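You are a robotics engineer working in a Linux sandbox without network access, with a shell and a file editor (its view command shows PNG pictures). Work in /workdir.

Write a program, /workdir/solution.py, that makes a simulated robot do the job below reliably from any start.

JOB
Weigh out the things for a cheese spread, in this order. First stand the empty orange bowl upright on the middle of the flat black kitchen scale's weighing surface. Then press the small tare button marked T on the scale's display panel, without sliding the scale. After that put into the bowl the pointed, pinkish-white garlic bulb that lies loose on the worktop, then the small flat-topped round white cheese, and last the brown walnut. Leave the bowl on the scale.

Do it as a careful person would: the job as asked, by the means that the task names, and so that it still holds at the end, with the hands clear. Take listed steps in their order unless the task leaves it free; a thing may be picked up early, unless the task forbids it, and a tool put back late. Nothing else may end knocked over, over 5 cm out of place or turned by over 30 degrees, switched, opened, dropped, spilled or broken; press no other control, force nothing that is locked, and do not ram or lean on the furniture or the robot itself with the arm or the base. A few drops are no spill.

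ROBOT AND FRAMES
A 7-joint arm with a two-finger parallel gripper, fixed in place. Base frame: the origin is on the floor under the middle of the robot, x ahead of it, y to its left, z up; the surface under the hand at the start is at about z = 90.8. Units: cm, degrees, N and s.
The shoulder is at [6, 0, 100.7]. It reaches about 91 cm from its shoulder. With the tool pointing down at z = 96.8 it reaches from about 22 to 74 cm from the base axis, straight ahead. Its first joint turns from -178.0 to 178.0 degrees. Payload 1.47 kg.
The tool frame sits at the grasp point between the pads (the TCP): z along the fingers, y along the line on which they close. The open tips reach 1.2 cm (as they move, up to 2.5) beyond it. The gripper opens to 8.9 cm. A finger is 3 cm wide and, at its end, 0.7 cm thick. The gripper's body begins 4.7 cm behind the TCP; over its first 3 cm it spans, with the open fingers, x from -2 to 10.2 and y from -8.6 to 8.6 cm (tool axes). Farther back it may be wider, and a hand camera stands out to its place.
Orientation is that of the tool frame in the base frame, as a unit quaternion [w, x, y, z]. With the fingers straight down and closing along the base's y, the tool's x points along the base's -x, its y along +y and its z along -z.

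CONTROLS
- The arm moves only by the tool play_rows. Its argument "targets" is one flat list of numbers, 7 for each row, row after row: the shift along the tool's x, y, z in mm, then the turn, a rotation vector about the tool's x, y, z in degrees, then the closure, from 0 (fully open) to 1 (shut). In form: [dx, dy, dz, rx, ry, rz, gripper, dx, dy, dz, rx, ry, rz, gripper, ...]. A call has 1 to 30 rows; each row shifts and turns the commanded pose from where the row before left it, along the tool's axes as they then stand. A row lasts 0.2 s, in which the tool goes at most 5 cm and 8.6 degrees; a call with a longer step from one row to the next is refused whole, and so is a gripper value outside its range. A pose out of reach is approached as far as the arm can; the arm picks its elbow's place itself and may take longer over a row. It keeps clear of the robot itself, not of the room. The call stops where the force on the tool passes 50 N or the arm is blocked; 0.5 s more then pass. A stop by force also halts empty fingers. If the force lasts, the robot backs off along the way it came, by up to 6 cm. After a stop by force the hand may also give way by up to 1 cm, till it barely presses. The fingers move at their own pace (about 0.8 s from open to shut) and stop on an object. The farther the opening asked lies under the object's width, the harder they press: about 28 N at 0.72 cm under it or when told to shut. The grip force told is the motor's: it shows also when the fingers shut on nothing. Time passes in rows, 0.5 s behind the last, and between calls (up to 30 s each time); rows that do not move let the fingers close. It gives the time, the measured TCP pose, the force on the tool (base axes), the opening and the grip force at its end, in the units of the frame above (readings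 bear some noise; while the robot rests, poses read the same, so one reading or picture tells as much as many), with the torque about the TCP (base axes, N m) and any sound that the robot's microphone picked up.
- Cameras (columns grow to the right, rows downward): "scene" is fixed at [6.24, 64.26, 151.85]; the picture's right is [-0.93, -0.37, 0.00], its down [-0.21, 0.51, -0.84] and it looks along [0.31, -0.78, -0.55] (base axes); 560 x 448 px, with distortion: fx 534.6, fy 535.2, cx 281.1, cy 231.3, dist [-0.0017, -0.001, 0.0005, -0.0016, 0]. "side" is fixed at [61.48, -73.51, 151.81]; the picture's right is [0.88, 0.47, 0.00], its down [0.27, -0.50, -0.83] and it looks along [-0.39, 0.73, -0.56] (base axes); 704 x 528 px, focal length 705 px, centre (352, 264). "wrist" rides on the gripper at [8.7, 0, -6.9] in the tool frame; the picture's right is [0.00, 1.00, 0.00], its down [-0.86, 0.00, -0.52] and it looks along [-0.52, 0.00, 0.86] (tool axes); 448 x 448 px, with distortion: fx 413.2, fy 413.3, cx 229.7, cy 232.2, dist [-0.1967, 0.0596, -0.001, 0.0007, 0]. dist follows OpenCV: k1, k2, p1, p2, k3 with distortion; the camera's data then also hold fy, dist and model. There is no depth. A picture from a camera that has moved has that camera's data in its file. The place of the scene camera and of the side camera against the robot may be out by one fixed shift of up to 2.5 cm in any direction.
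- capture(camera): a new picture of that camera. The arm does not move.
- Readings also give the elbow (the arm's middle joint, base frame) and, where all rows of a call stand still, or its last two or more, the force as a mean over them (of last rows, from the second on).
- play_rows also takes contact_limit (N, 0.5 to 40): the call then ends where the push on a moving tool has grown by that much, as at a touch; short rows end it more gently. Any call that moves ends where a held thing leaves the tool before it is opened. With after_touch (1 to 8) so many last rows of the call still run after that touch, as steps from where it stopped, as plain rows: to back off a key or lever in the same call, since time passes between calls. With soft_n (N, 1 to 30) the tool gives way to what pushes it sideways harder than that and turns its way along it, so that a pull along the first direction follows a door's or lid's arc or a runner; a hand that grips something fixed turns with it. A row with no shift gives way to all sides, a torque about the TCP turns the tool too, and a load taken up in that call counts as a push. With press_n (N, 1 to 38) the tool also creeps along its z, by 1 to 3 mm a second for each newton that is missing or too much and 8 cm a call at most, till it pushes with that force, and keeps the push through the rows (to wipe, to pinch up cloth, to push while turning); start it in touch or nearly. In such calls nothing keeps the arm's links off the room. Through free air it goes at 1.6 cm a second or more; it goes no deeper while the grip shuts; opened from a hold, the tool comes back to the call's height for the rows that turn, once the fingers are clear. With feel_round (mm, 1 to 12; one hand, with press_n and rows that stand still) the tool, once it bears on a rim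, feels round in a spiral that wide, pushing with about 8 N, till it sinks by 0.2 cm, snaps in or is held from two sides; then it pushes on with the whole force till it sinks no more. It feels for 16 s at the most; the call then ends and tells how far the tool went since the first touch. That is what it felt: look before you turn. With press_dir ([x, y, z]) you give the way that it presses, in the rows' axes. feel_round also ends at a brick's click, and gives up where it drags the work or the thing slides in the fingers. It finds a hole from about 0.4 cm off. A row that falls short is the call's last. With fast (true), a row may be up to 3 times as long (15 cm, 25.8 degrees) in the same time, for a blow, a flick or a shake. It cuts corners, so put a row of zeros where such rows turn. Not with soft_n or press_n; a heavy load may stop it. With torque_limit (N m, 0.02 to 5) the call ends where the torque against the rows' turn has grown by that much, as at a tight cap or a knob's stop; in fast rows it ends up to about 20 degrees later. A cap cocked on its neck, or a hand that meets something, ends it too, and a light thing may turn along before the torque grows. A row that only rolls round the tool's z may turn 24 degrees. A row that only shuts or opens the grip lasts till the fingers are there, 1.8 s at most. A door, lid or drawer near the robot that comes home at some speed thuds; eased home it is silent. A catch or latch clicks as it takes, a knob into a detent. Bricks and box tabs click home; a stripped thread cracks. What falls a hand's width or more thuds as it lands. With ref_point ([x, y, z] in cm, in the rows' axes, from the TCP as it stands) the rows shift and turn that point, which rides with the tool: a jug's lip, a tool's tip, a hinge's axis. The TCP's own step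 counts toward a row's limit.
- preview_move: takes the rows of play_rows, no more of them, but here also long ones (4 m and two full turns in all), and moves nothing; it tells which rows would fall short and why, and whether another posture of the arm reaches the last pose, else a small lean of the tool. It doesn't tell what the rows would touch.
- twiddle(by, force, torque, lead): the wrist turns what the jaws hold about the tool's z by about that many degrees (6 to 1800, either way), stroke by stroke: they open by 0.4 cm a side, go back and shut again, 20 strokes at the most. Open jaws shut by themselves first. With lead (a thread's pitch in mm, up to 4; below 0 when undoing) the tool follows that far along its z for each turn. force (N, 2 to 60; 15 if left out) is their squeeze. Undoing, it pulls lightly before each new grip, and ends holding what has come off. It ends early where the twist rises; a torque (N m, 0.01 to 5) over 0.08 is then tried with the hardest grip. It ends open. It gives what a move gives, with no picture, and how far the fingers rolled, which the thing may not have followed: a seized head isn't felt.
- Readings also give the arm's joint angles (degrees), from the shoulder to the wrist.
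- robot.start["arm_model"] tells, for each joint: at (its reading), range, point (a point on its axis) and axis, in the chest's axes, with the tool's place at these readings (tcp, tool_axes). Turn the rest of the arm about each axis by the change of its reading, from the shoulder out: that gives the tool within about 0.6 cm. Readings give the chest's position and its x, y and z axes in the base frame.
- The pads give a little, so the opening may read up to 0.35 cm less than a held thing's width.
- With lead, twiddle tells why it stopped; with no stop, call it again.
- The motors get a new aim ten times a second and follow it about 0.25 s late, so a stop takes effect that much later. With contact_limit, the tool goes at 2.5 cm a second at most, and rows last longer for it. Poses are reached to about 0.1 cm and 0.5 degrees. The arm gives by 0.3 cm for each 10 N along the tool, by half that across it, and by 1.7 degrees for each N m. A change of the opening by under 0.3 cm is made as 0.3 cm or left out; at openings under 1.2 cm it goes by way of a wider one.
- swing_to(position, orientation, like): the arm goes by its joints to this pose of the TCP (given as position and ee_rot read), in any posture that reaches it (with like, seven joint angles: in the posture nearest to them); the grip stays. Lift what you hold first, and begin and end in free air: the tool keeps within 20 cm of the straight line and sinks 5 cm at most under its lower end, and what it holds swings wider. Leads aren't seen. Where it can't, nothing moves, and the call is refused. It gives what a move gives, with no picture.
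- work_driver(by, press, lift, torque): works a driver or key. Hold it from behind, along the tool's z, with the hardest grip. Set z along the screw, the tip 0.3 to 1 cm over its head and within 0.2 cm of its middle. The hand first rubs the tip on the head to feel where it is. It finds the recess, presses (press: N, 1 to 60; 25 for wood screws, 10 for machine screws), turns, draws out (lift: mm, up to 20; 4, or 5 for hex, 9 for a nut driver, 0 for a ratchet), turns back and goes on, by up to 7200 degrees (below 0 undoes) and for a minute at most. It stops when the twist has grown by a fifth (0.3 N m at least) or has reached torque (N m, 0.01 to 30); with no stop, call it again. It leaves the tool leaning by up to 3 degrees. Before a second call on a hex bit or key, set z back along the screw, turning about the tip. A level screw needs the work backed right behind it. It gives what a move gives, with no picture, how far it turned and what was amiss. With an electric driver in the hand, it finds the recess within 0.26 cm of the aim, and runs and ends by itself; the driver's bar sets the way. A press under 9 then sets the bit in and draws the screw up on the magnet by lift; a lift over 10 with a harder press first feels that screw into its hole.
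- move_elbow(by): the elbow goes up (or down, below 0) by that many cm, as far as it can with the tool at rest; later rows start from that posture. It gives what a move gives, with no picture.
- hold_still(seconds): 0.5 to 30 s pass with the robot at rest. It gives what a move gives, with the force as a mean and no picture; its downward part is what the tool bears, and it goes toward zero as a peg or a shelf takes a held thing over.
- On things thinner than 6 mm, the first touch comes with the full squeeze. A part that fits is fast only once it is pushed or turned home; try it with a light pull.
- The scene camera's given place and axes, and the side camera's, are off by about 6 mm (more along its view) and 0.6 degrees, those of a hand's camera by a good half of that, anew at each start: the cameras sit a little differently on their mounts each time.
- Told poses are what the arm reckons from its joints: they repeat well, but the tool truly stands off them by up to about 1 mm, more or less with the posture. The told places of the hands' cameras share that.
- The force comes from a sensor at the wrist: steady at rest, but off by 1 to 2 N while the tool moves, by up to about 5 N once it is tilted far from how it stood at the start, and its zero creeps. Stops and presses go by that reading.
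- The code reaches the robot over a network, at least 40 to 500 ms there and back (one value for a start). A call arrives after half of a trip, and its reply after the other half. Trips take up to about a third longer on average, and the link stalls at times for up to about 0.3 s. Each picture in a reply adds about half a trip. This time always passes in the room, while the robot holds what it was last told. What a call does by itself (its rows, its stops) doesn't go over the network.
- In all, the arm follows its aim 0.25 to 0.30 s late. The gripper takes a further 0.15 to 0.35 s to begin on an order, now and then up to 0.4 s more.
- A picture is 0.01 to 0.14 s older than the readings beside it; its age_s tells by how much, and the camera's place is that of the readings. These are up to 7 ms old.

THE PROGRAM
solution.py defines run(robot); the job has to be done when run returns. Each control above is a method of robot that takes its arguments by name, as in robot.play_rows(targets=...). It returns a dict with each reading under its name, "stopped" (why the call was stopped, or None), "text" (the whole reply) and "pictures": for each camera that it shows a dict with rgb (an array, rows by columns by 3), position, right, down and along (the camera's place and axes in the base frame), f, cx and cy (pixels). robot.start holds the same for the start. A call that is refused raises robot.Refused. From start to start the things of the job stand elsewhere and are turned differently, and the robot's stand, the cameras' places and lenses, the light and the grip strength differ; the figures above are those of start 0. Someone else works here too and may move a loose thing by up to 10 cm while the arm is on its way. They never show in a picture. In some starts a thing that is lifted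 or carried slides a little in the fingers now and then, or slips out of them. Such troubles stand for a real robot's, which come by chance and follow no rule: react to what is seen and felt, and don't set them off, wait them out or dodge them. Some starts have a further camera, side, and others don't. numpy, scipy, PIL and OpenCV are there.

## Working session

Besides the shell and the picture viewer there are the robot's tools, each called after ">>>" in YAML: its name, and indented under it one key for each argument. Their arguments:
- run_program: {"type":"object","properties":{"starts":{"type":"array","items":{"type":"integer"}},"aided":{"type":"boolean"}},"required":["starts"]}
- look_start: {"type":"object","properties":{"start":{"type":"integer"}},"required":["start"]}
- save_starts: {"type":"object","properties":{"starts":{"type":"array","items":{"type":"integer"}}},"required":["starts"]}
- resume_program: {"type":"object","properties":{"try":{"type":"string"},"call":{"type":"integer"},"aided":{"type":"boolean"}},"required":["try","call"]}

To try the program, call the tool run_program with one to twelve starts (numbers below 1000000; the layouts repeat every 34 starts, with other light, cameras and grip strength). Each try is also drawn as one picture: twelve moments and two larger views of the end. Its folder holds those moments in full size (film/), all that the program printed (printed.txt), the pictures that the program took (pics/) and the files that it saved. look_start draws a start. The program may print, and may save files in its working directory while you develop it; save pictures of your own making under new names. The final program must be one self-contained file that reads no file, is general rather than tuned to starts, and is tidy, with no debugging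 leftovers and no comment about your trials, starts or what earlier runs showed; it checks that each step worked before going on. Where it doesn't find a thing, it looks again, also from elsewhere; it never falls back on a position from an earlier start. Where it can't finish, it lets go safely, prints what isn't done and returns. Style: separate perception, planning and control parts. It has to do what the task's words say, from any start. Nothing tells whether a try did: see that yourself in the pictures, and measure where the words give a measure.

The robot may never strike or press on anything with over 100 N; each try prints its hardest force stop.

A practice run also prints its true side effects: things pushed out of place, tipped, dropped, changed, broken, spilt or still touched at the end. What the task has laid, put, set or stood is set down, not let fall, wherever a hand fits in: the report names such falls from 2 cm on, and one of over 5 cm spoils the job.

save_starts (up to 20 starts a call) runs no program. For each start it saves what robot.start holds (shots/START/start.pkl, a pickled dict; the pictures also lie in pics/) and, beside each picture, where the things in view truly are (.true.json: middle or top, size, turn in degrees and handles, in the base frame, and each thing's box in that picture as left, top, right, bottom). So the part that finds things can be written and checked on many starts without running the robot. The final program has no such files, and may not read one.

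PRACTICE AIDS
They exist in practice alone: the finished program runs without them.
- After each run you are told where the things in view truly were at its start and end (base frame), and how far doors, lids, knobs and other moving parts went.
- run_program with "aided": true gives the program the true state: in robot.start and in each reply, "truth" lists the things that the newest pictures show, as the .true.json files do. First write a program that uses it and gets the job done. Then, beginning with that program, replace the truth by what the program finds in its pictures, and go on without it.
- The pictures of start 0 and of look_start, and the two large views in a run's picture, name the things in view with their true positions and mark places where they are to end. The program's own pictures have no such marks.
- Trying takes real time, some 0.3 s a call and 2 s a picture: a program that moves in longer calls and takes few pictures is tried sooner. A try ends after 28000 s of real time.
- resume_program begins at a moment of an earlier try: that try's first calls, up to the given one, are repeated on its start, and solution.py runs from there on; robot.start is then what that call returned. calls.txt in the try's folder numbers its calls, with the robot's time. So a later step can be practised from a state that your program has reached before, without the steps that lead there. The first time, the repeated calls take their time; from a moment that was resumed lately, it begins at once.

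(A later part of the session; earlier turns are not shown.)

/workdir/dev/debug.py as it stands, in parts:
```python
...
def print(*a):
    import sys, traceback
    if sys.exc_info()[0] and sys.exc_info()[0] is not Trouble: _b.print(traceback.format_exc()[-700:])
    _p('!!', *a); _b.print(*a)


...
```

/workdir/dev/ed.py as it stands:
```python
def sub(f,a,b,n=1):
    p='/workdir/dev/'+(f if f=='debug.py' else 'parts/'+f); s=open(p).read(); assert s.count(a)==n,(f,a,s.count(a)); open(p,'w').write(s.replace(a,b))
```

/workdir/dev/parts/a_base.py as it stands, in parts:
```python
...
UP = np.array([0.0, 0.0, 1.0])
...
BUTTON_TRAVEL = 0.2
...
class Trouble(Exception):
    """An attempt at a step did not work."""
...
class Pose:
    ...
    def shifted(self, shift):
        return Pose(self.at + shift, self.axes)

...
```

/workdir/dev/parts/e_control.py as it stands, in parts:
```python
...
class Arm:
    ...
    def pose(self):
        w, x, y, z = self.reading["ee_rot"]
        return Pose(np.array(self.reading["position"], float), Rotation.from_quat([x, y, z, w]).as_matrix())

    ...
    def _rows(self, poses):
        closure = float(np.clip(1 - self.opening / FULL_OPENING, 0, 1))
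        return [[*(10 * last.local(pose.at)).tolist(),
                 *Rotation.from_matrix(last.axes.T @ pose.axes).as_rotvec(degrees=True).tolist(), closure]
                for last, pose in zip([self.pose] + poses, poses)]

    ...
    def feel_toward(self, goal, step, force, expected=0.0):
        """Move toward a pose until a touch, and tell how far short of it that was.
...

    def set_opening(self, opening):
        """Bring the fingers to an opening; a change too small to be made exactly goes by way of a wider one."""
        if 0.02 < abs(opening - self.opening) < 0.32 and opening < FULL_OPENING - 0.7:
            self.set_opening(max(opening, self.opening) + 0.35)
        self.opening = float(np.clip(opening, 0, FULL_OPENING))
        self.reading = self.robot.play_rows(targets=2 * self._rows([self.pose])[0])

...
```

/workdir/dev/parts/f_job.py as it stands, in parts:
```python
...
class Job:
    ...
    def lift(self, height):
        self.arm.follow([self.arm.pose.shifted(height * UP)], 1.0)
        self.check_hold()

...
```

```bash
cd /workdir && cat dev/parts/a_base.py && grep -n "def button_presses" -A22 dev/parts/d_planning.py
```

```text
"""Weigh out garlic, cheese and a walnut into a bowl on a kitchen scale.

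The file has four parts: perception (pictures to places), planning (places to
hand poses and paths), control (poses to robot calls) and the job, which runs
the steps in order and checks each one.  Units are cm, degrees, N and s.
"""
from dataclasses import dataclass, field, replace
from functools import partial
from itertools import islice, product

import cv2
import numpy as np
from scipy import ndimage
from scipy.optimize import least_squares
from scipy.spatial import cKDTree
from scipy.spatial.transform import Rotation, Slerp

# =============================================================================
# The robot and the things
# =============================================================================

UP = np.array([0.0, 0.0, 1.0])
UPRIGHT = np.eye(3)
SHOULDER = np.array([6.0, 0.0, 100.7])
WRIST_BEHIND, WRIST_ASIDE = 24.7, 7.6       # the wrist joint against the TCP
ARM_REACH = 63.5                            # shoulder to wrist, short of stretched
FULL_OPENING = 8.9
CAMERA_AT = np.array([8.7, 0.0, -6.9])      # in the tool frame
CAMERA_AIM = np.array([-0.42, 0.0, 0.907])  # a line of sight that clears the fingertips
ROUGH_WORKTOP = 91.0                        # only until the height has been measured

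# The scale's frame: origin in the middle of the weighing surface, x to the right, y away from the display.
SCALE_HEIGHT = 1.8
SCALE_CORNERS = np.array([[-8.5, -12.8], [8.5, 9.2]])
DISPLAY_SIZE = np.array([6.05, 2.45])
DISPLAY_AT = np.array([0.0, -10.35, 0.0])
BUTTON_AT = np.array([5.45, -10.35, 0.3])
BUTTON_TRAVEL = 0.2
BRAND_AT = np.array([0.0, 7.35, 0.0])

BOWL_HEIGHT = 7.0
BOWL_STRIPE = (6.72, 6.75)                  # radius and height of the white stripe on the rim
BOWL_PINCHES = ((6.05, 5.0, 28.0), (6.55, 6.8, 19.0))     # radius, height and lean of the TCP: deep, shallow
BOWL_INSIDE = np.array([[0.0, 1.3], [2.2, 1.3], [3.6, 2.1], [4.6, 3.1], [5.2, 4.1],
                        [5.65, 5.1], [6.0, 6.1], [6.3, 7.0]])      # radius, height


@dataclass(frozen=True)
class Kind:
    """What is known beforehand about a small thing on the worktop."""
    name: str
    colour: str
    length: tuple               # range of the longest extent of its outline
    radius: float
    height: float
    middle: float               # height of its middle over its base
    roundness: float = 1.0      # of its side view: 1 for an ellipse, near 0 for a box
    least_width: float = 0.0
    squeeze: float = 0.0        # how far under its width the opening is set
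    tip_height: float = 0.0     # height of the fingertips over its base in a grip
    overhang: float = 0.0       # how far off the middle of the pads it is held, to get it close to the bowl's wall


GARLIC = Kind("garlic", "white", (4.0, 5.45), 2.35, 4.8, 2.0, 0.9, 3.4, 0.40, 0.8)
CHEESE = Kind("cheese", "white", (5.55, 7.2), 3.05, 3.0, 1.5, 0.3, 2.5, 0.20, 0.7)
WALNUT = Kind("walnut", "brown", (2.6, 4.5), 1.7, 3.0, 1.4, 1.0, 2.1, 0.40, 0.5, 0.55)
TIN = Kind("tin", "green", (6.5, 10.5), 4.2, 4.7, 2.3)
KINDS = (GARLIC, CHEESE, WALNUT, TIN)


class Trouble(Exception):
    """An attempt at a step did not work."""


def heading(degrees):
    """The level unit vector with this bearing."""
    return np.array([np.cos(np.radians(degrees)), np.sin(np.radians(degrees)), 0.0])


def circle(middle, radius, step=15):
    """Points on a level circle, this many degrees apart."""
    return middle + radius * np.array([heading(angle) for angle in range(0, 360, step)])


def bearing(vector):
    return float(np.degrees(np.arctan2(vector[1], vector[0])))


def azimuth(point):
    """The bearing of a point from the shoulder."""
    return bearing(point - SHOULDER)


def wrap(degrees):
    return (degrees + 180.0) % 360.0 - 180.0


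def level_distance(a, b):
    return np.linalg.norm((a - b)[..., :2], axis=-1)


def turn(rotation_vector):
    """The rotation matrix of a rotation vector in degrees."""
    return Rotation.from_rotvec(rotation_vector, degrees=True).as_matrix()


def fingertip_depth(opening):
    """How far the fingertips stand beyond the TCP; the fingers swing on links."""
    return float(np.sqrt(5.47 ** 2 - (opening / 2 - 0.85) ** 2) - 2.95)


@dataclass(frozen=True)
class Pose:
    """A frame in the base frame: its origin, and its axes as columns."""
    at: np.ndarray
    axes: np.ndarray

    def place(self, local):
        return self.at + np.asarray(local, float) @ self.axes.T

    def local(self, points):
        return (np.asarray(points, float) - self.at) @ self.axes

    def shifted(self, shift):
        return Pose(self.at + shift, self.axes)

    def backed(self, distance):
        """The pose drawn back along its own z."""
        return self.shifted(-distance * self.axes[:, 2])

    def angle_to(self, other):
        return float(np.degrees(Rotation.from_matrix(self.axes.T @ other.axes).magnitude()))


def no_points():
    return np.zeros((0, 3))


@dataclass
class Scene:
    """What has been found out about the worktop."""
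    worktop: float = ROUGH_WORKTOP
    scale: Pose = None
    bowl: np.ndarray = None                                     # the middle of its base
    contents: np.ndarray = field(default_factory=no_points)     # points on what it holds, against its base
    places: dict = field(default_factory=dict)                  # kind: the middle of that thing
    standing: np.ndarray = field(default_factory=no_points)     # points on everything else

    def over_scale(self, point):
        local = self.scale.local(point)[:2]
        return bool(np.all(local > SCALE_CORNERS[0]) and np.all(local < SCALE_CORNERS[1]))

    def base_under(self, point):
        return self.worktop + SCALE_HEIGHT * self.over_scale(point)


267:def button_presses(terrain, scale):
268-    """Poses at which the shut fingertips just meet the tare button."""
269-    hand, options = hand_points(0.0), []
270-    for yaw, pitch in product(range(0, 360, 15), (0, 15, 30)):
271-        axes = hand_axes(yaw, pitch, yaw)
272-        pose = Pose(scale.place(BUTTON_AT) - axes @ [-1.3 * np.sign(pitch), 0, fingertip_depth(0.0)], axes)
273-        options.append((terrain.crowding(pose.place(hand)) + strain(pose) + 0.3 * pitch, pose))
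274-    return best_first(options)
275-
276-
277-def thing_grips(terrain, kind, middle, blob):
278-    """Grips from above with a level line of closing, across the thing's narrow side where there is room."""
279-    shape, options = middle + thing_points(kind), []
280-    for yaw in range(0, 360, 15):
281-        width = blob.width_along(heading(yaw + 90), middle)
282-        opening = min(width + 2.4, FULL_OPENING)
283-        hand = hand_points(opening)
284-        for pitch in (0, 12, 24, 36, 45, 54, -12, -24):
285-            axes, lean = hand_axes(yaw, pitch, yaw), np.radians(abs(pitch))
286-            aside = np.clip(0.02 * abs(pitch), kind.overhang, 0.75)
287-            past_middle = (kind.middle - kind.tip_height - (1.5 - aside) * np.sin(lean)) / np.cos(lean)
288-            pose = Pose(middle - axes @ [-aside if pitch > 0 else aside, 0, fingertip_depth(width) - past_middle], axes)
289-            hover = pose.shifted((kind.height + 1.0 - kind.tip_height) * UP)
```

```bash
cd /workdir && cat > solution.py <<'EOF'
def run(robot):
    def show(r):
        c = robot.capture(camera="wrist")
        b = [t for t in c.get("truth") or [] if "button" in t["name"]]
        print(r["t"], r["position"], r["force"], r["stopped"], [l for l in r["text"].splitlines() if "ound" in l or "heard" in l], b and b[0]["now"])
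    show(robot.start)
    show(robot.play_rows(targets=[0, 0, 0.8, 0, 0, 0, 1] * 20, contact_limit=3.0))
    r = robot.play_rows(targets=[0, 0, 0, 0, 0, 0, 1] * 6, press_n=8.0, press_dir=[0, 0, 1])
    show(r); print(r["text"])
    show(robot.play_rows(targets=[0, 0, -10, 0, 0, 0, 1] * 4))
EOF
```

```text
(no output)
```

>>> resume_program:
  try: "029_start126"
  call: 91
  aided: true

```text
start 126: the program ran to its end; ended at 125 s after 7 calls; force stops 0; side effects: none; picture: runs/032_start126/film.png
truly, at the start (base frame, cm): cereal bowl middle [46.2, 22.4, 94.4], turned 8.0 degrees; kitchen scale pan top [27.8, 48.9, 92.7], turned -47.0 degrees; kitchen scale tare button middle [23.9, 37.8, 92.8], slid to -0.0 (shut 0.0, open 0.2); garlic middle [71.2, 9.0, 93.2], turned -116.0 degrees; goat cheese middle [58.1, -0.8, 92.4], turned -103.0 degrees; walnut middle [58.1, 28.6, 92.1], turned 50.0 degrees
truly, at the end (base frame, cm): cereal bowl middle [27.8, 48.8, 96.2], turned 55.0 degrees; kitchen scale pan top [27.8, 48.9, 92.7], turned -47.0 degrees; kitchen scale tare button middle [23.9, 37.8, 92.8], slid to -0.0 (shut 0.0, open 0.2); garlic middle [71.2, 9.0, 93.2], turned -116.0 degrees; goat cheese middle [58.1, -0.8, 92.4], turned -103.0 degrees; walnut middle [58.1, 28.6, 92.1], turned 50.0 degrees; kitchen scale middle [26.5, 47.7, 91.8], turned -47.0 degrees; garlic middle [54.7, 59.5, 93.5], turned 69.0 degrees; garlic jar middle [57.3, 57.1, 97.9], turned -137.0 degrees; garlic jar lid middle [57.3, 57.1, 106.5], turned -137.0 degrees; garlic middle [61.4, 54.4, 93.2], turned -60.0 degrees; garlic middle [61.1, 58.7, 93.3], turned 3.0 degrees; wooden spoon middle [39.8, 77.7, 107.3], turned -138.0 degrees
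truly, parts that move: kitchen scale tare button slides from 0 (shut) to 2 (open) mm: -0 at the start, -0 to 2 on the way, -0 at the end
116.8 [23.83, 37.86, 96.3] [0.1, -0.7, 0.1] None [] -0.0
120.7 [23.89, 37.88, 95.34] [0.2, -0.3, 2.1] stopped in row 16: the force on the tool changed by as much as was asked; the commanded pose now lies on the row's line, as far along as the tool got ['heard: click'] 0.05
122.7 [23.86, 37.88, 95.19] [-0.8, -3.0, 8.3] None [] 0.2
t: 122.7
position: [23.86, 37.88, 95.19]
ee_rot: [0.001, 0.794, 0.608, -0.001]
force: [-0.8, -3.0, 8.3]
mean force: [-0.66, -2.22, 6.58]
wrist_torque: [-0.04, 0.11, 0.0]
width: 0.0
grasp_force: 22.0
joint angles: [47.3, -8.9, 16.7, 128.8, 3.0, 59.8, -12.6]
elbow: [5.19, 1.31, 130.42]
joints allow a turn about the tool's z of: [190.0, -160.0]
chest position: [-0.02, -0.02, 100.71]
chest axes: [[1.0, 0.0, 0.0001], [0.0, 1.0, 0.0002], [-0.0001, -0.0002, 1.0]]
124.3 [23.89, 37.82, 98.83] [0.1, -0.5, 0.1] None [] -0.0
```

```bash
cd /workdir && python3 - <<'EOF'
import sys; sys.path.insert(0,'dev')
from ed import sub
import inspect; print(inspect.getsource(sub))
EOF
grep -n BUTTON_TRAVEL dev/parts/*.py
```

```text
def sub(f,a,b,n=1):
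    p='/workdir/dev/'+(f if f=='debug.py' else 'parts/'+f); s=open(p).read(); assert s.count(a)==n,(f,a,s.count(a)); open(p,'w').write(s.replace(a,b))

dev/parts/a_base.py:38:BUTTON_TRAVEL = 0.2
dev/parts/f_job.py:351:        depth = BUTTON_TRAVEL + 0.5 + 0.03 * force      # the arm gives as it presses
```

```bash
cd /workdir && python3 - <<'EOF'
import sys; sys.path.insert(0,'dev')
from ed import sub
sub('a_base.py', "BUTTON_TRAVEL = 0.2\n", "")
sub('f_job.py', """        depth = BUTTON_TRAVEL + 0.5 + 0.03 * force      # the arm gives as it presses
        self.arm.feel_toward(press.shifted(-depth * UP), 0.08, force, expected=depth + 0.4)
        self.lift(4.0)
""", """        if self.arm.feel_toward(press.shifted(-1.0 * UP), 0.08, 3.0, expected=1.4) < 0.15:
            raise Trouble("the fingertips did not meet the button")
        self.arm.press(-UP, force)
        self.lift(4.0)
""")
sub('e_control.py', """    def set_opening(self, opening):
""", """    def press(self, direction, force):
        \"\"\"Push steadily on what the tool touches.\"\"\"
        self.reading = self.robot.play_rows(targets=5 * self._rows([self.pose])[0], press_n=force,
                                            press_dir=(direction @ self.pose.axes).tolist())

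    def set_opening(self, opening):
""")
EOF
dev/build.sh final && awk 'length>120' solution.py | wc -l && python3 -m pyflakes solution.py 2>&1 | head
```

```text
1543 /tmp/final.py
0
python3.13: No module named pyflakes
```

>>> run_program:
  starts: [125,136,137,138]

```text
start 125: the program ran to its end; ended at 351 s after 225 calls; force stops 0; side effects: none; picture: runs/033_start125/film.png
truly, at the start (base frame, cm): cereal bowl middle [39.7, 39.6, 95.0], turned 20.0 degrees; kitchen scale pan top [28.1, 58.2, 93.3], turned -47.0 degrees; kitchen scale tare button middle [24.3, 47.1, 93.4], slid to -0.0 (shut 0.0, open 0.2); garlic middle [50.1, 15.1, 93.8], turned -178.0 degrees; goat cheese middle [57.6, 8.4, 93.0], turned 128.0 degrees; walnut middle [53.7, 34.1, 92.7], turned -85.0 degrees
truly, at the end (base frame, cm): cereal bowl middle [28.2, 58.4, 96.8], turned 54.0 degrees; kitchen scale pan top [28.1, 58.2, 93.3], turned -47.0 degrees; kitchen scale tare button middle [24.3, 47.1, 93.4], slid to -0.0 (shut 0.0, open 0.2); garlic middle [28.8, 60.0, 97.1], turned -75.0 degrees; goat cheese middle [27.4, 56.7, 98.1], turned 174.0 degrees; walnut middle [30.3, 62.4, 99.5], turned -111.0 degrees; kitchen scale middle [26.8, 57.0, 92.4], turned -47.0 degrees; wooden spoon middle [39.9, 76.2, 108.0], turned -137.0 degrees; garlic jar lid middle [57.5, 55.8, 107.1], turned -137.0 degrees; short spatula middle [46.9, 77.1, 105.2], turned -137.0 degrees; utensil pot middle [43.6, 77.0, 99.5], turned -137.0 degrees; long spatula middle [46.3, 79.5, 107.3], turned -137.0 degrees; garlic jar middle [57.5, 55.8, 98.5], turned -137.0 degrees; garlic middle [55.0, 58.1, 94.1], turned 70.0 degrees
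truly, parts that move: kitchen scale tare button slides from 0 (shut) to 2 (open) mm: -0 at the start, -0 to 2 on the way, -0 at the end; cooker timer knob turns from 0 (shut) to 300 (open) degrees: 0 at the start, 0 to 0 on the way, 0 at the end; plate warmer knob turns from 0 (shut) to 160 (open) degrees: 0 at the start, 0 to 0 on the way, 0 at the end
Trying to put the cheese into the bowl: the cheese does not seem to be where it was.
Done: the bowl stands on the tared scale with the garlic, the cheese and the walnut in it.

start 136: the program ran to its end; ended at 355 s after 212 calls; force stops 0; side effects: none; picture: runs/033_start136/film.png
truly, at the start (base frame, cm): cereal bowl middle [52.2, -6.0, 94.3], turned -92.0 degrees; kitchen scale pan top [40.1, 23.9, 92.6], turned -89.0 degrees; kitchen scale tare button middle [29.7, 18.4, 92.7], slid to -0.0 (shut 0.0, open 0.2); garlic middle [34.2, -36.4, 93.1], turned -135.0 degrees; goat cheese middle [38.9, -27.1, 92.3], turned 127.0 degrees; walnut middle [40.6, -15.7, 92.0], turned -99.0 degrees; kitchen scale middle [38.3, 23.9, 91.7], turned -89.0 degrees; wooden spoon middle [74.7, 29.2, 107.3], turned -180.0 degrees
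truly, at the end (base frame, cm): cereal bowl middle [39.9, 24.0, 96.1], turned -63.0 degrees; kitchen scale pan top [40.1, 23.9, 92.6], turned -89.0 degrees; kitchen scale tare button middle [29.7, 18.4, 92.7], slid to -0.0 (shut 0.0, open 0.2); garlic middle [41.6, 24.4, 96.5], turned -112.0 degrees; goat cheese middle [38.3, 23.7, 97.2], turned 160.0 degrees; walnut middle [42.0, 21.4, 97.0], turned -33.0 degrees; kitchen scale middle [38.3, 23.9, 91.7], turned -89.0 degrees
truly, parts that move: kitchen scale tare button slides from 0 (shut) to 2 (open) mm: -0 at the start, -0 to 2 on the way, -0 at the end; hood light button slides from 0 (shut) to 4 (open) mm: -0 at the start, -0 to -0 on the way, -0 at the end; cooker timer knob turns from 0 (shut) to 300 (open) degrees: 0 at the start, 0 to 0 on the way, 0 at the end; plate warmer knob turns from 0 (shut) to 160 (open) degrees: 0 at the start, 0 to 0 on the way, 0 at the end; tall oven knob turns from 0 (shut) to 220 (open) degrees: 0 at the start, 0 to 0 on the way, 0 at the end
Done: the bowl stands on the tared scale with the garlic, the cheese and the walnut in it.

start 137: the program ran to its end; ended at 402 s after 205 calls; force stops 0; side effects: none; picture: runs/033_start137/film.png
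truly, at the start (base frame, cm): cereal bowl middle [45.1, 16.6, 94.5], turned -171.0 degrees; kitchen scale pan top [28.5, 42.5, 92.8], turned -50.0 degrees; kitchen scale tare button middle [24.1, 31.6, 92.9], slid to -0.0 (shut 0.0, open 0.2); garlic middle [69.9, 3.0, 93.3], turned -128.0 degrees; goat cheese middle [53.8, -8.0, 92.5], turned 7.0 degrees; walnut middle [53.0, 6.5, 92.2], turned 21.0 degrees
truly, at the end (base frame, cm): cereal bowl middle [28.8, 42.1, 96.3], turned -146.0 degrees; kitchen scale pan top [28.5, 42.5, 92.8], turned -50.0 degrees; kitchen scale tare button middle [24.1, 31.6, 92.9], slid to -0.0 (shut 0.0, open 0.2); garlic middle [29.4, 43.5, 96.7], turned 0.0 degrees; goat cheese middle [28.1, 40.3, 97.5], turned 96.0 degrees; walnut middle [30.5, 45.8, 98.3], turned 75.0 degrees; kitchen scale middle [27.1, 41.4, 91.9], turned -50.0 degrees; garlic jar lid middle [58.2, 49.4, 106.6], turned -140.0 degrees; wooden spoon middle [41.9, 70.9, 107.4], turned -141.0 degrees; garlic jar middle [58.2, 49.4, 98.0], turned -140.0 degrees; garlic middle [55.8, 51.9, 93.6], turned 66.0 degrees
truly, parts that move: kitchen scale tare button slides from 0 (shut) to 2 (open) mm: -0 at the start, -0 to 2 on the way, -0 at the end
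Done: the bowl stands on the tared scale with the garlic, the cheese and the walnut in it.

start 138: the program ran to its end; ended at 317 s after 208 calls; force stops 0; side effects: none; picture: runs/033_start138/film.png
truly, at the start (base frame, cm): cereal bowl middle [30.5, 26.6, 94.3], turned 148.0 degrees; kitchen scale pan top [23.3, 61.4, 92.6], turned -42.0 degrees; kitchen scale tare button middle [20.4, 50.0, 92.7], slid to -0.0 (shut 0.0, open 0.2); garlic middle [23.2, 38.2, 93.1], turned -40.0 degrees; goat cheese middle [52.2, 11.4, 92.3], turned -98.0 degrees; walnut middle [50.9, 25.4, 91.9], turned -37.0 degrees
truly, at the end (base frame, cm): cereal bowl middle [23.2, 61.4, 96.1], turned 164.0 degrees; kitchen scale pan top [23.3, 61.4, 92.6], turned -42.0 degrees; kitchen scale tare button middle [20.4, 50.0, 92.7], slid to -0.0 (shut 0.0, open 0.2); garlic middle [23.9, 63.0, 96.4], turned -56.0 degrees; goat cheese middle [22.8, 59.7, 97.2], turned -34.0 degrees; walnut middle [26.3, 64.3, 98.1], turned 68.0 degrees; kitchen scale middle [22.1, 60.0, 91.7], turned -42.0 degrees; wooden spoon middle [32.8, 79.4, 107.2], turned -132.0 degrees; garlic jar lid middle [52.1, 60.5, 106.4], turned -132.0 degrees; utensil pot middle [36.5, 80.6, 98.8], turned -132.0 degrees; garlic jar middle [52.1, 60.5, 97.8], turned -132.0 degrees; garlic middle [49.3, 62.6, 93.4], turned 75.0 degrees; garlic middle [56.4, 58.1, 93.1], turned -55.0 degrees; garlic middle [55.7, 62.4, 93.2], turned 8.0 degrees
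truly, parts that move: kitchen scale tare button slides from 0 (shut) to 2 (open) mm: -0 at the start, -0 to 2 on the way, -0 at the end
Done: the bowl stands on the tared scale with the garlic, the cheese and the walnut in it.
```

View /workdir/runs/033_start125/film.png

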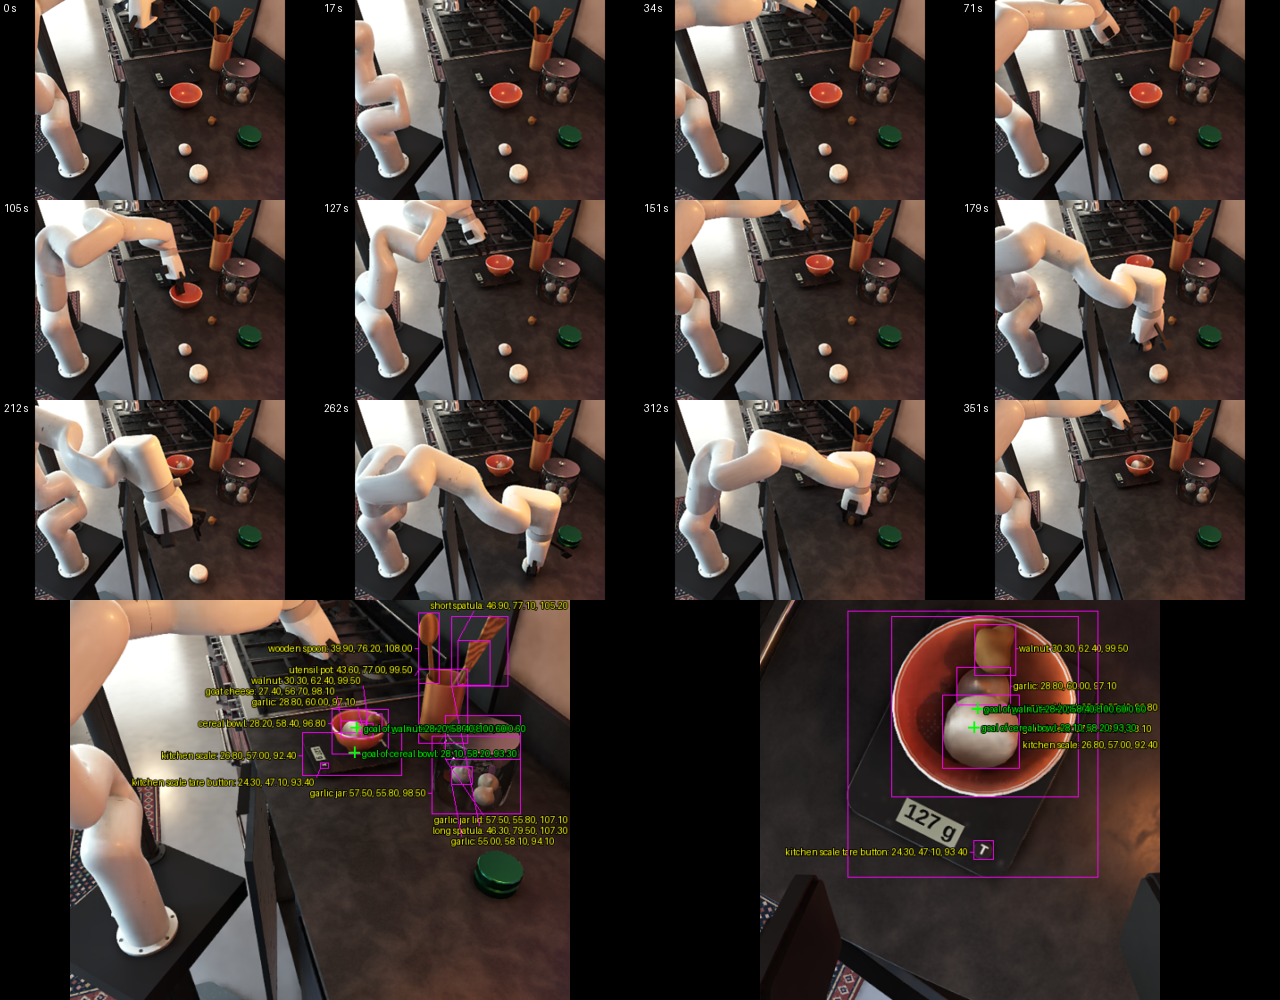

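```bash
cd /workdir && cat dev/parts/d_planning.py
```

```text
# =============================================================================
# Planning
# =============================================================================

# ---- Shapes -------------------------------------------------------------------

def solid(spacing, *sections):
    """Points that fill a body with rectangular sections (z, least x, most x, least y, most y)."""
    def steps(first, last, length):
        return np.linspace(first, last, 1 + int(np.ceil(abs(length) / spacing)))

    return np.array([(x, y, z) for first, last in zip(sections, sections[1:])
                     for z, x0, x1, y0, y1 in steps(first, last, last[0] - first[0])
                     for x, y in product(steps(x0, x1, x1 - x0), steps(y0, y1, y1 - y0))])


def revolved(profile):
    """Points on the surface of revolution through these (radius, height) pairs."""
    return np.vstack([circle(height * UP, radius) for radius, height in profile])


HAND_BODY = np.vstack([
    solid(1.6, (-4.7, -2.0, 2.0, -4.0, 4.0), (-8.5, -3.0, 3.0, -5.5, 5.5), (-15.0, -3.8, 3.8, -5.0, 5.0)),
    solid(1.6, (-5.3, 8.0, 10.2, -2.2, 2.2), (-9.0, 5.5, 11.4, -2.4, 2.4), (-14.0, 3.0, 6.0, -2.0, 2.0)),
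    solid(1.6, (-7.5, -6.0, -3.0, -2.5, 2.5), (-10.0, -7.3, -3.0, -3.0, 3.0), (-13.0, -6.0, -3.0, -2.5, 2.5)),
    solid(2.2, (-15.0, -4.3, 4.3, -4.3, 4.3), (-29.0, -4.3, 4.3, -4.3, 4.3))])
BOWL_OUTSIDE = revolved([(1.0, 0.0), (2.8, 0.0), (4.0, 1.0), (5.0, 2.2), (5.8, 3.7), (6.4, 5.3), (6.85, BOWL_HEIGHT)])


def hand_points(opening):
    """Points that fill the hand, in the tool frame."""
    half, tip = opening / 2, fingertip_depth(opening)
    finger = np.vstack([
        solid(0.75, (tip, -1.5, 1.5, half, half + 0.7), (tip - 2.0, -1.5, 1.5, half, half + 0.9),
              (tip - 3.7, -1.5, 1.5, half, half + 1.4)),
        solid(1.4, (tip - 3.7, -1.5, 1.5, half, half + 1.6), (-6.0, -2.0, 2.0, half, half + 4.2),
              (-8.5, -2.0, 2.0, 4.0, 5.5))])
    return np.vstack([finger, finger * [1, -1, 1], HAND_BODY])


def thing_points(kind):
    """Points on a small thing as it lies, against its middle."""
    angles = np.radians(np.linspace(-89, 89, 13))
    return revolved(zip(kind.radius * np.cos(angles) ** kind.roundness,
                        kind.middle * np.sign(angles) * np.abs(np.sin(angles)) ** kind.roundness))


class Terrain:
    """A height map of all that stands on the worktop, but for what is left out: "scale", "bowl" or a kind."""
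    CELL, CORNER, SHAPE = 0.2, np.array([-50.0, -100.0]), (1050, 850)

    def __init__(self, scene, without=()):
        self.worktop = scene.worktop
        self.heights = np.zeros(self.SHAPE, np.float32)
        self.widened = {}
        # Tall things may carry thin parts, such as spoons, that stereo does not show.
        discs = [(point, 1.0, point[2] + 1.0 if point[2] < scene.worktop + 12 else scene.worktop + 34)
                 for point in scene.standing]
        discs += [(place, kind.radius, place[2] - kind.middle + kind.height)
                  for kind, place in scene.places.items() if kind not in without]
        if scene.scale is not None and "scale" not in without:
            (x0, y0), (x1, y1) = SCALE_CORNERS
            corners = scene.scale.place([(x0, y0, 0), (x1, y0, 0), (x1, y1, 0), (x0, y1, 0)])
            cv2.fillConvexPoly(self.heights, np.int32(self._cells(corners)), scene.scale.at[2])
        for middle, radius, top in sorted(discs, key=lambda disc: disc[2]):
            cv2.circle(self.heights, self._cells(middle).tolist(), round(radius / self.CELL), float(top), -1)
        if scene.bowl is not None:
            points = scene.contents if "bowl" in without else np.vstack([scene.contents, self._bowl_surface()])
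            columns, rows = self._cells(scene.bowl + points).T
            np.maximum.at(self.heights, (rows, columns), scene.bowl[2] + points[:, 2])

    def _cells(self, points):
        cells = np.rint((points[..., :2] - self.CORNER) / self.CELL).astype(int)
        return np.clip(cells, 0, np.array(self.SHAPE[::-1]) - 1)

    def _bowl_surface(self):
        offsets = np.array([(x, y, 0.0) for x, y in product(np.arange(-7, 7, self.CELL / 2), repeat=2)])
        radii = np.linalg.norm(offsets, axis=1)
        return (offsets + np.outer(np.interp(radii, *BOWL_INSIDE.T), UP))[radii < BOWL_OUTSIDE[:, 0].max()]

    def rise(self, points, margin):
        """How far a cloud of points (the last two axes) has to go up to clear all things by a margin."""
        if margin not in self.widened:
            size = 1 + 2 * round(margin / self.CELL)
            self.widened[margin] = cv2.dilate(self.heights, cv2.getStructuringElement(cv2.MORPH_ELLIPSE, (size, size)))
        cells = self._cells(points)
        return (self.widened[margin][cells[..., 1], cells[..., 0]] + margin - points[..., 2]).max(-1)

    def crowding(self, points):
        """A cost that grows as a cloud of points comes near a thing; infinite if it touches one."""
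        for margin, cost in ((3.0, 0.0), (2.0, 0.3), (1.2, 1.0), (0.6, 2.5), (0.0, 6.0)):
            if self.rise(points, margin) <= 0:
                return cost
        return np.inf


# ---- Poses and routes ---------------------------------------------------------

FINGERS_DOWN = np.diag([1.0, -1.0, -1.0])
MOST_ROLL = 135
HEADROOM = 2.4              # kept over things on the way
LOW_HEADROOM = 1.3          # the same for a small thing in the hand


def hand_axes(yaw, lean=0.0, toward=0.0):
    """Tool axes with the camera on the side of the bearing yaw and the fingers leant toward another bearing."""
    return turn(lean * np.cross(heading(toward), UP)) @ turn(yaw * UP) @ FINGERS_DOWN


def roll_and_lean(pose):
    """A pose's turn about the vertical against the arm's direction, and its lean as the hand sees it."""
    axis = np.cross(-UP, pose.axes[:, 2])
    lean = axis * np.degrees(np.arccos(np.clip(-pose.axes[2, 2], -1, 1))) / max(np.linalg.norm(axis), 1e-9)
    yaw = bearing(turn(-lean) @ pose.axes[:, 0])
    return wrap(azimuth(pose.at) - yaw), turn(-yaw * UP) @ lean


def wrist_of(pose):
    outward, fingers = heading(azimuth(pose.at)), pose.axes[:, 2]
    aside = outward - (outward @ fingers) * fingers
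    return pose.at - WRIST_BEHIND * fingers - WRIST_ASIDE * aside / np.linalg.norm(aside)


def with_forearm(pose, points):
    """Points of the tool frame at a pose, and points on the underside of the forearm at its lowest."""
    wrist, side = wrist_of(pose), heading(azimuth(pose.at) + 90)
    axis = wrist + np.outer(np.linspace(0, 0.4, 8), SHOULDER - wrist)
    return np.vstack([pose.place(points), axis - 5 * UP, axis - 3 * UP + 4.5 * side, axis - 3 * UP - 4.5 * side])


def strain(pose):
    """A cost that grows toward the limits of the arm; infinite beyond them."""
    wrist = wrist_of(pose) - SHOULDER
    stretch, roll = np.linalg.norm(wrist), abs(roll_and_lean(pose)[0])
    if not 22 < stretch < ARM_REACH or wrist @ heading(azimuth(pose.at)) < 8 or roll > MOST_ROLL:
        return np.inf
    return 0.15 * max(0, stretch - ARM_REACH + 7, 27 - stretch) + 0.003 * roll + 0.05 * max(0, roll - MOST_ROLL + 35)


def best_first(options):
    """The feasible ones of these (cost, option) pairs, cheapest first."""
    return [option for cost, option in sorted(options, key=lambda pair: pair[0]) if np.isfinite(cost)]


def blend(start, goal, pull):
    """Closely spaced poses along the line between two poses, bent toward the robot by pull."""
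    (first_roll, first_lean), (last_roll, last_lean) = roll_and_lean(start), roll_and_lean(goal)
    first_yaw, last_yaw = azimuth(start.at) - first_roll, azimuth(goal.at) - last_roll
    count = max((np.linalg.norm(goal.at - start.at) + 2 * pull) / 1.5,
                (abs(last_yaw - first_yaw) + np.linalg.norm(last_lean - first_lean)) / 6)
    poses = []
    for share in np.linspace(0, 1, 2 + int(count)):
        at = start.at + share * (goal.at - start.at)
        at = at - pull * np.sin(np.pi * share) * heading(azimuth(at))
        yaw, lean = first_yaw + share * (last_yaw - first_yaw), first_lean + share * (last_lean - first_lean)
        poses.append(Pose(at, turn(yaw * UP) @ turn(lean) @ FINGERS_DOWN))
    return poses


def routes(terrain, start, goal, points, carried):
    """Paths to a free goal that take these points of the tool frame over everything, the easiest first.

    What is carried stays low and on the straight line, so that it would not fall far.
    """
    headroom, options = LOW_HEADROOM if carried in KINDS else HEADROOM, []
    for pull in (0, 8, 16, -8):
        poses = blend(start, goal, pull)
        clouds = np.array([with_forearm(pose, points) for pose in poses])
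        heights = np.array([pose.at[2] for pose in poses])
        over_worktop = heights + terrain.worktop + 1.5 * HEADROOM - clouds[..., 2].min(1)
        least = np.maximum(heights.min() if carried else heights, over_worktop)
        least[[0, -1]] = heights[[0, -1]]
        apart = np.abs(np.subtract.outer(*2 * [np.arange(len(poses))]))
        for margin, risk in ((2.4, 0), (1.2, 8), (0.6, 14), (0.0, 22)):
            needed = np.maximum(least, heights + terrain.rise(clouds, margin) - margin + headroom)
            lifts = (needed - headroom * np.maximum(apart - 1, 0)).max(1) - heights
            if needed[-1] < heights[-1] + headroom:
                path = [pose.shifted(lift * UP) for pose, lift in zip(poses, lifts)] + [goal]
                options.append((lifts.max() + risk + (1.2 if carried else 0.6) * abs(pull), path))
    return (path for path in best_first(options) if all(np.isfinite(strain(pose)) for pose in path[2:]))


# ---- Where to look from -------------------------------------------------------

def ring_pose(bearing_from_shoulder, radius, tilt, height):
    at = SHOULDER * [1, 1, 0] + radius * heading(bearing_from_shoulder) + (ROUGH_WORKTOP + height) * UP
    return Pose(at, hand_axes(bearing_from_shoulder, tilt, bearing_from_shoulder))


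def survey_rings(offset):
    """A ring of poses that shows the near worktop, and a denser one for the far part and for stereo."""
    return ([ring_pose(angle + offset, 39, 25, 37) for angle in range(85, -51, -27)],
            [ring_pose(angle + offset, 46 + 2.5 * (-1) ** i, 55, 40) for i, angle in enumerate(range(-45, 96, 10))])


def look_pose(target, distance, tilt, roll):
    axes = hand_axes(azimuth(target) - roll, tilt, azimuth(target))
    return Pose(target - axes @ (CAMERA_AT + distance * CAMERA_AIM), axes)


def look_poses(terrain, target, distance, tilt=None):
    """Free poses that show a place from above: from straight over it, then from other sides."""
    radius = level_distance(target, SHOULDER)
    tilt = np.clip(radius - 20, 8, max(28, radius - 35)) if tilt is None else tilt
    rolled = np.clip(1.2 * (radius - 35), 5, 45)
    hand = hand_points(FULL_OPENING)
    for lean, roll in ((tilt, 0), (rolled, 75), (rolled, -75), (tilt + 16, 0), (tilt - 16, 0)):
        options = [look_pose(target, distance + farther, lean + steeper, roll)
                   for farther, steeper in product((0, 7, -5), (0, 10, -10))]
        yield from islice((pose for pose in options
                           if np.isfinite(strain(pose)) and terrain.rise(pose.place(hand), 3.0) < 0), 1)


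def mark_pose(hover, scale, name, bowl_side):
    """The hand, held as it is, moved to see a mark of the scale past the bowl that it carries."""
    sight = np.array([-0.33, -0.12 * bowl_side, 0.94])
    return hover.shifted(scale.place(MARKS[name][0]) - hover.place(CAMERA_AT + 20.5 * sight))


# ---- Grips, presses and places ------------------------------------------------

RELEASE = 0.8               # how much the fingers open to let go in the bowl
RIM_CLEAR = 6.5             # how far back from a pinch the fingers are clear of the rim


@dataclass(frozen=True)
class Grip:
    pose: Pose
    opening: float          # on the way in
    hover: Pose             # just clear of the thing
    middle: np.ndarray      # the thing's middle, or the bowl's base, in the tool frame
    points: np.ndarray      # the thing's shape in the tool frame
    width: float

    def shifted(self, shift):
        return replace(self, pose=self.pose.shifted(shift), hover=self.hover.shifted(shift))


def rim_grips(terrain, bowl):
    """Pinches on the rim of a bowl with this frame, with the fingers along its wall; on its raised side if it leans."""
    opening, options = 4.2, []
    hand = hand_points(opening)
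    for (radius, height, lean), side, way, pitch in product(BOWL_PINCHES, range(0, 360, 15), (-90, 90), (0, 20, -20)):
        axes = bowl.axes @ hand_axes(side + way, lean, side + 180) @ turn([0, pitch, 0])
        pose = Pose(bowl.place(radius * heading(side) + height * UP), axes)
        shape = pose.local(bowl.place(BOWL_OUTSIDE))
        grip = Grip(pose, opening, pose.backed(RIM_CLEAR), pose.local(bowl.at), shape, 0.9)
        cost = (terrain.crowding(np.vstack([pose.place(hand), grip.hover.place(hand)])) + strain(pose)
                + strain(grip.hover) + 0.08 * abs(pitch) + 0.8 * height - 8.0 * bowl.axes[2] @ heading(side))
        options.append((cost, grip))
    return best_first(options)


def bowl_settings(terrain, bowl, grip, foot):
    """Poses that stand the bowl, taken from this frame, upright on a point."""
    options = []
    for yaw in range(0, 360, 15):
        axes = turn(yaw * UP) @ bowl.axes.T @ grip.pose.axes
        pose = Pose(foot - axes @ grip.middle, axes)
        crowding = terrain.crowding(pose.place(hand_points(grip.opening)))
        options.append((crowding + strain(pose) + strain(pose.shifted(5 * UP)) + 0.003 * abs(wrap(yaw)), pose))
    return best_first(options)


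def button_presses(terrain, scale):
    """Poses at which the shut fingertips just meet the tare button."""
    hand, options = hand_points(0.0), []
    for yaw, pitch in product(range(0, 360, 15), (0, 15, 30)):
        axes = hand_axes(yaw, pitch, yaw)
        pose = Pose(scale.place(BUTTON_AT) - axes @ [-1.3 * np.sign(pitch), 0, fingertip_depth(0.0)], axes)
        options.append((terrain.crowding(pose.place(hand)) + strain(pose) + 0.3 * pitch, pose))
    return best_first(options)


def thing_grips(terrain, kind, middle, blob):
    """Grips from above with a level line of closing, across the thing's narrow side where there is room."""
    shape, options = middle + thing_points(kind), []
    for yaw in range(0, 360, 15):
        width = blob.width_along(heading(yaw + 90), middle)
        opening = min(width + 2.4, FULL_OPENING)
        hand = hand_points(opening)
        for pitch in (0, 12, 24, 36, 45, 54, -12, -24):
            axes, lean = hand_axes(yaw, pitch, yaw), np.radians(abs(pitch))
            aside = np.clip(0.02 * abs(pitch), kind.overhang, 0.75)
            past_middle = (kind.middle - kind.tip_height - (1.5 - aside) * np.sin(lean)) / np.cos(lean)
            pose = Pose(middle - axes @ [-aside if pitch > 0 else aside, 0, fingertip_depth(width) - past_middle], axes)
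            hover = pose.shifted((kind.height + 1.0 - kind.tip_height) * UP)
            cost = (terrain.crowding(with_forearm(pose, hand)) + strain(pose) + strain(hover)
                    + 0.03 * abs(pitch) + 0.1 * max(pitch - 36, 0) + 1.5 * width)
            options.append((cost, Grip(pose, opening, hover, pose.local(middle), pose.local(shape), width)))
    return best_first(options)


def bowl_places(terrain, bowl, kind, grip, release):
    """The lowest poses in the bowl for a held thing at which the fingers can still open.

    The garlic goes in upright and to one side; the cheese goes in aslant, so that it settles beside the garlic.
    """
    hand = hand_points(release) - grip.middle
    spots = np.array([(x, y, 0.0) for x, y in product(np.arange(-3.6, 3.7, 0.3), repeat=2) if np.hypot(x, y) < 3.7])
    outward = azimuth(bowl)
    wishes = np.linalg.norm(spots - 1.5 * heading(outward), axis=1) * (1.8 if kind is GARLIC else 0.0)
    held_pitch = -roll_and_lean(grip.pose)[1][1]
    slant, slant_weight = {GARLIC: (0, 0.03), CHEESE: (33, 0.05), WALNUT: (0, 0.005)}[kind]
    options = []
    for roll, pitch in product(range(-120, 121, 15), (held_pitch, -28, -14, 0, 15, 30, 42)):
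        axes = hand_axes(outward - roll, pitch, outward - roll)
        for_hand = terrain.rise(bowl + spots[:, None] + hand @ axes.T, 0.2)
        for_thing = terrain.rise(bowl + spots[:, None] + (grip.points - grip.middle) @ axes.T, 0.0)
        heights = np.maximum(for_hand, for_thing)
        costs = heights + 0.7 * (heights - for_thing) + wishes
        best = costs.argmin()
        pose = Pose(bowl + spots[best] + heights[best] * UP - axes @ grip.middle, axes)
        slant_cost = slant_weight * abs(abs(pitch - held_pitch) - slant)
        options.append((costs[best] + strain(pose) + strain(pose.shifted(8 * UP)) + slant_cost, pose))
    return best_first(options)
```

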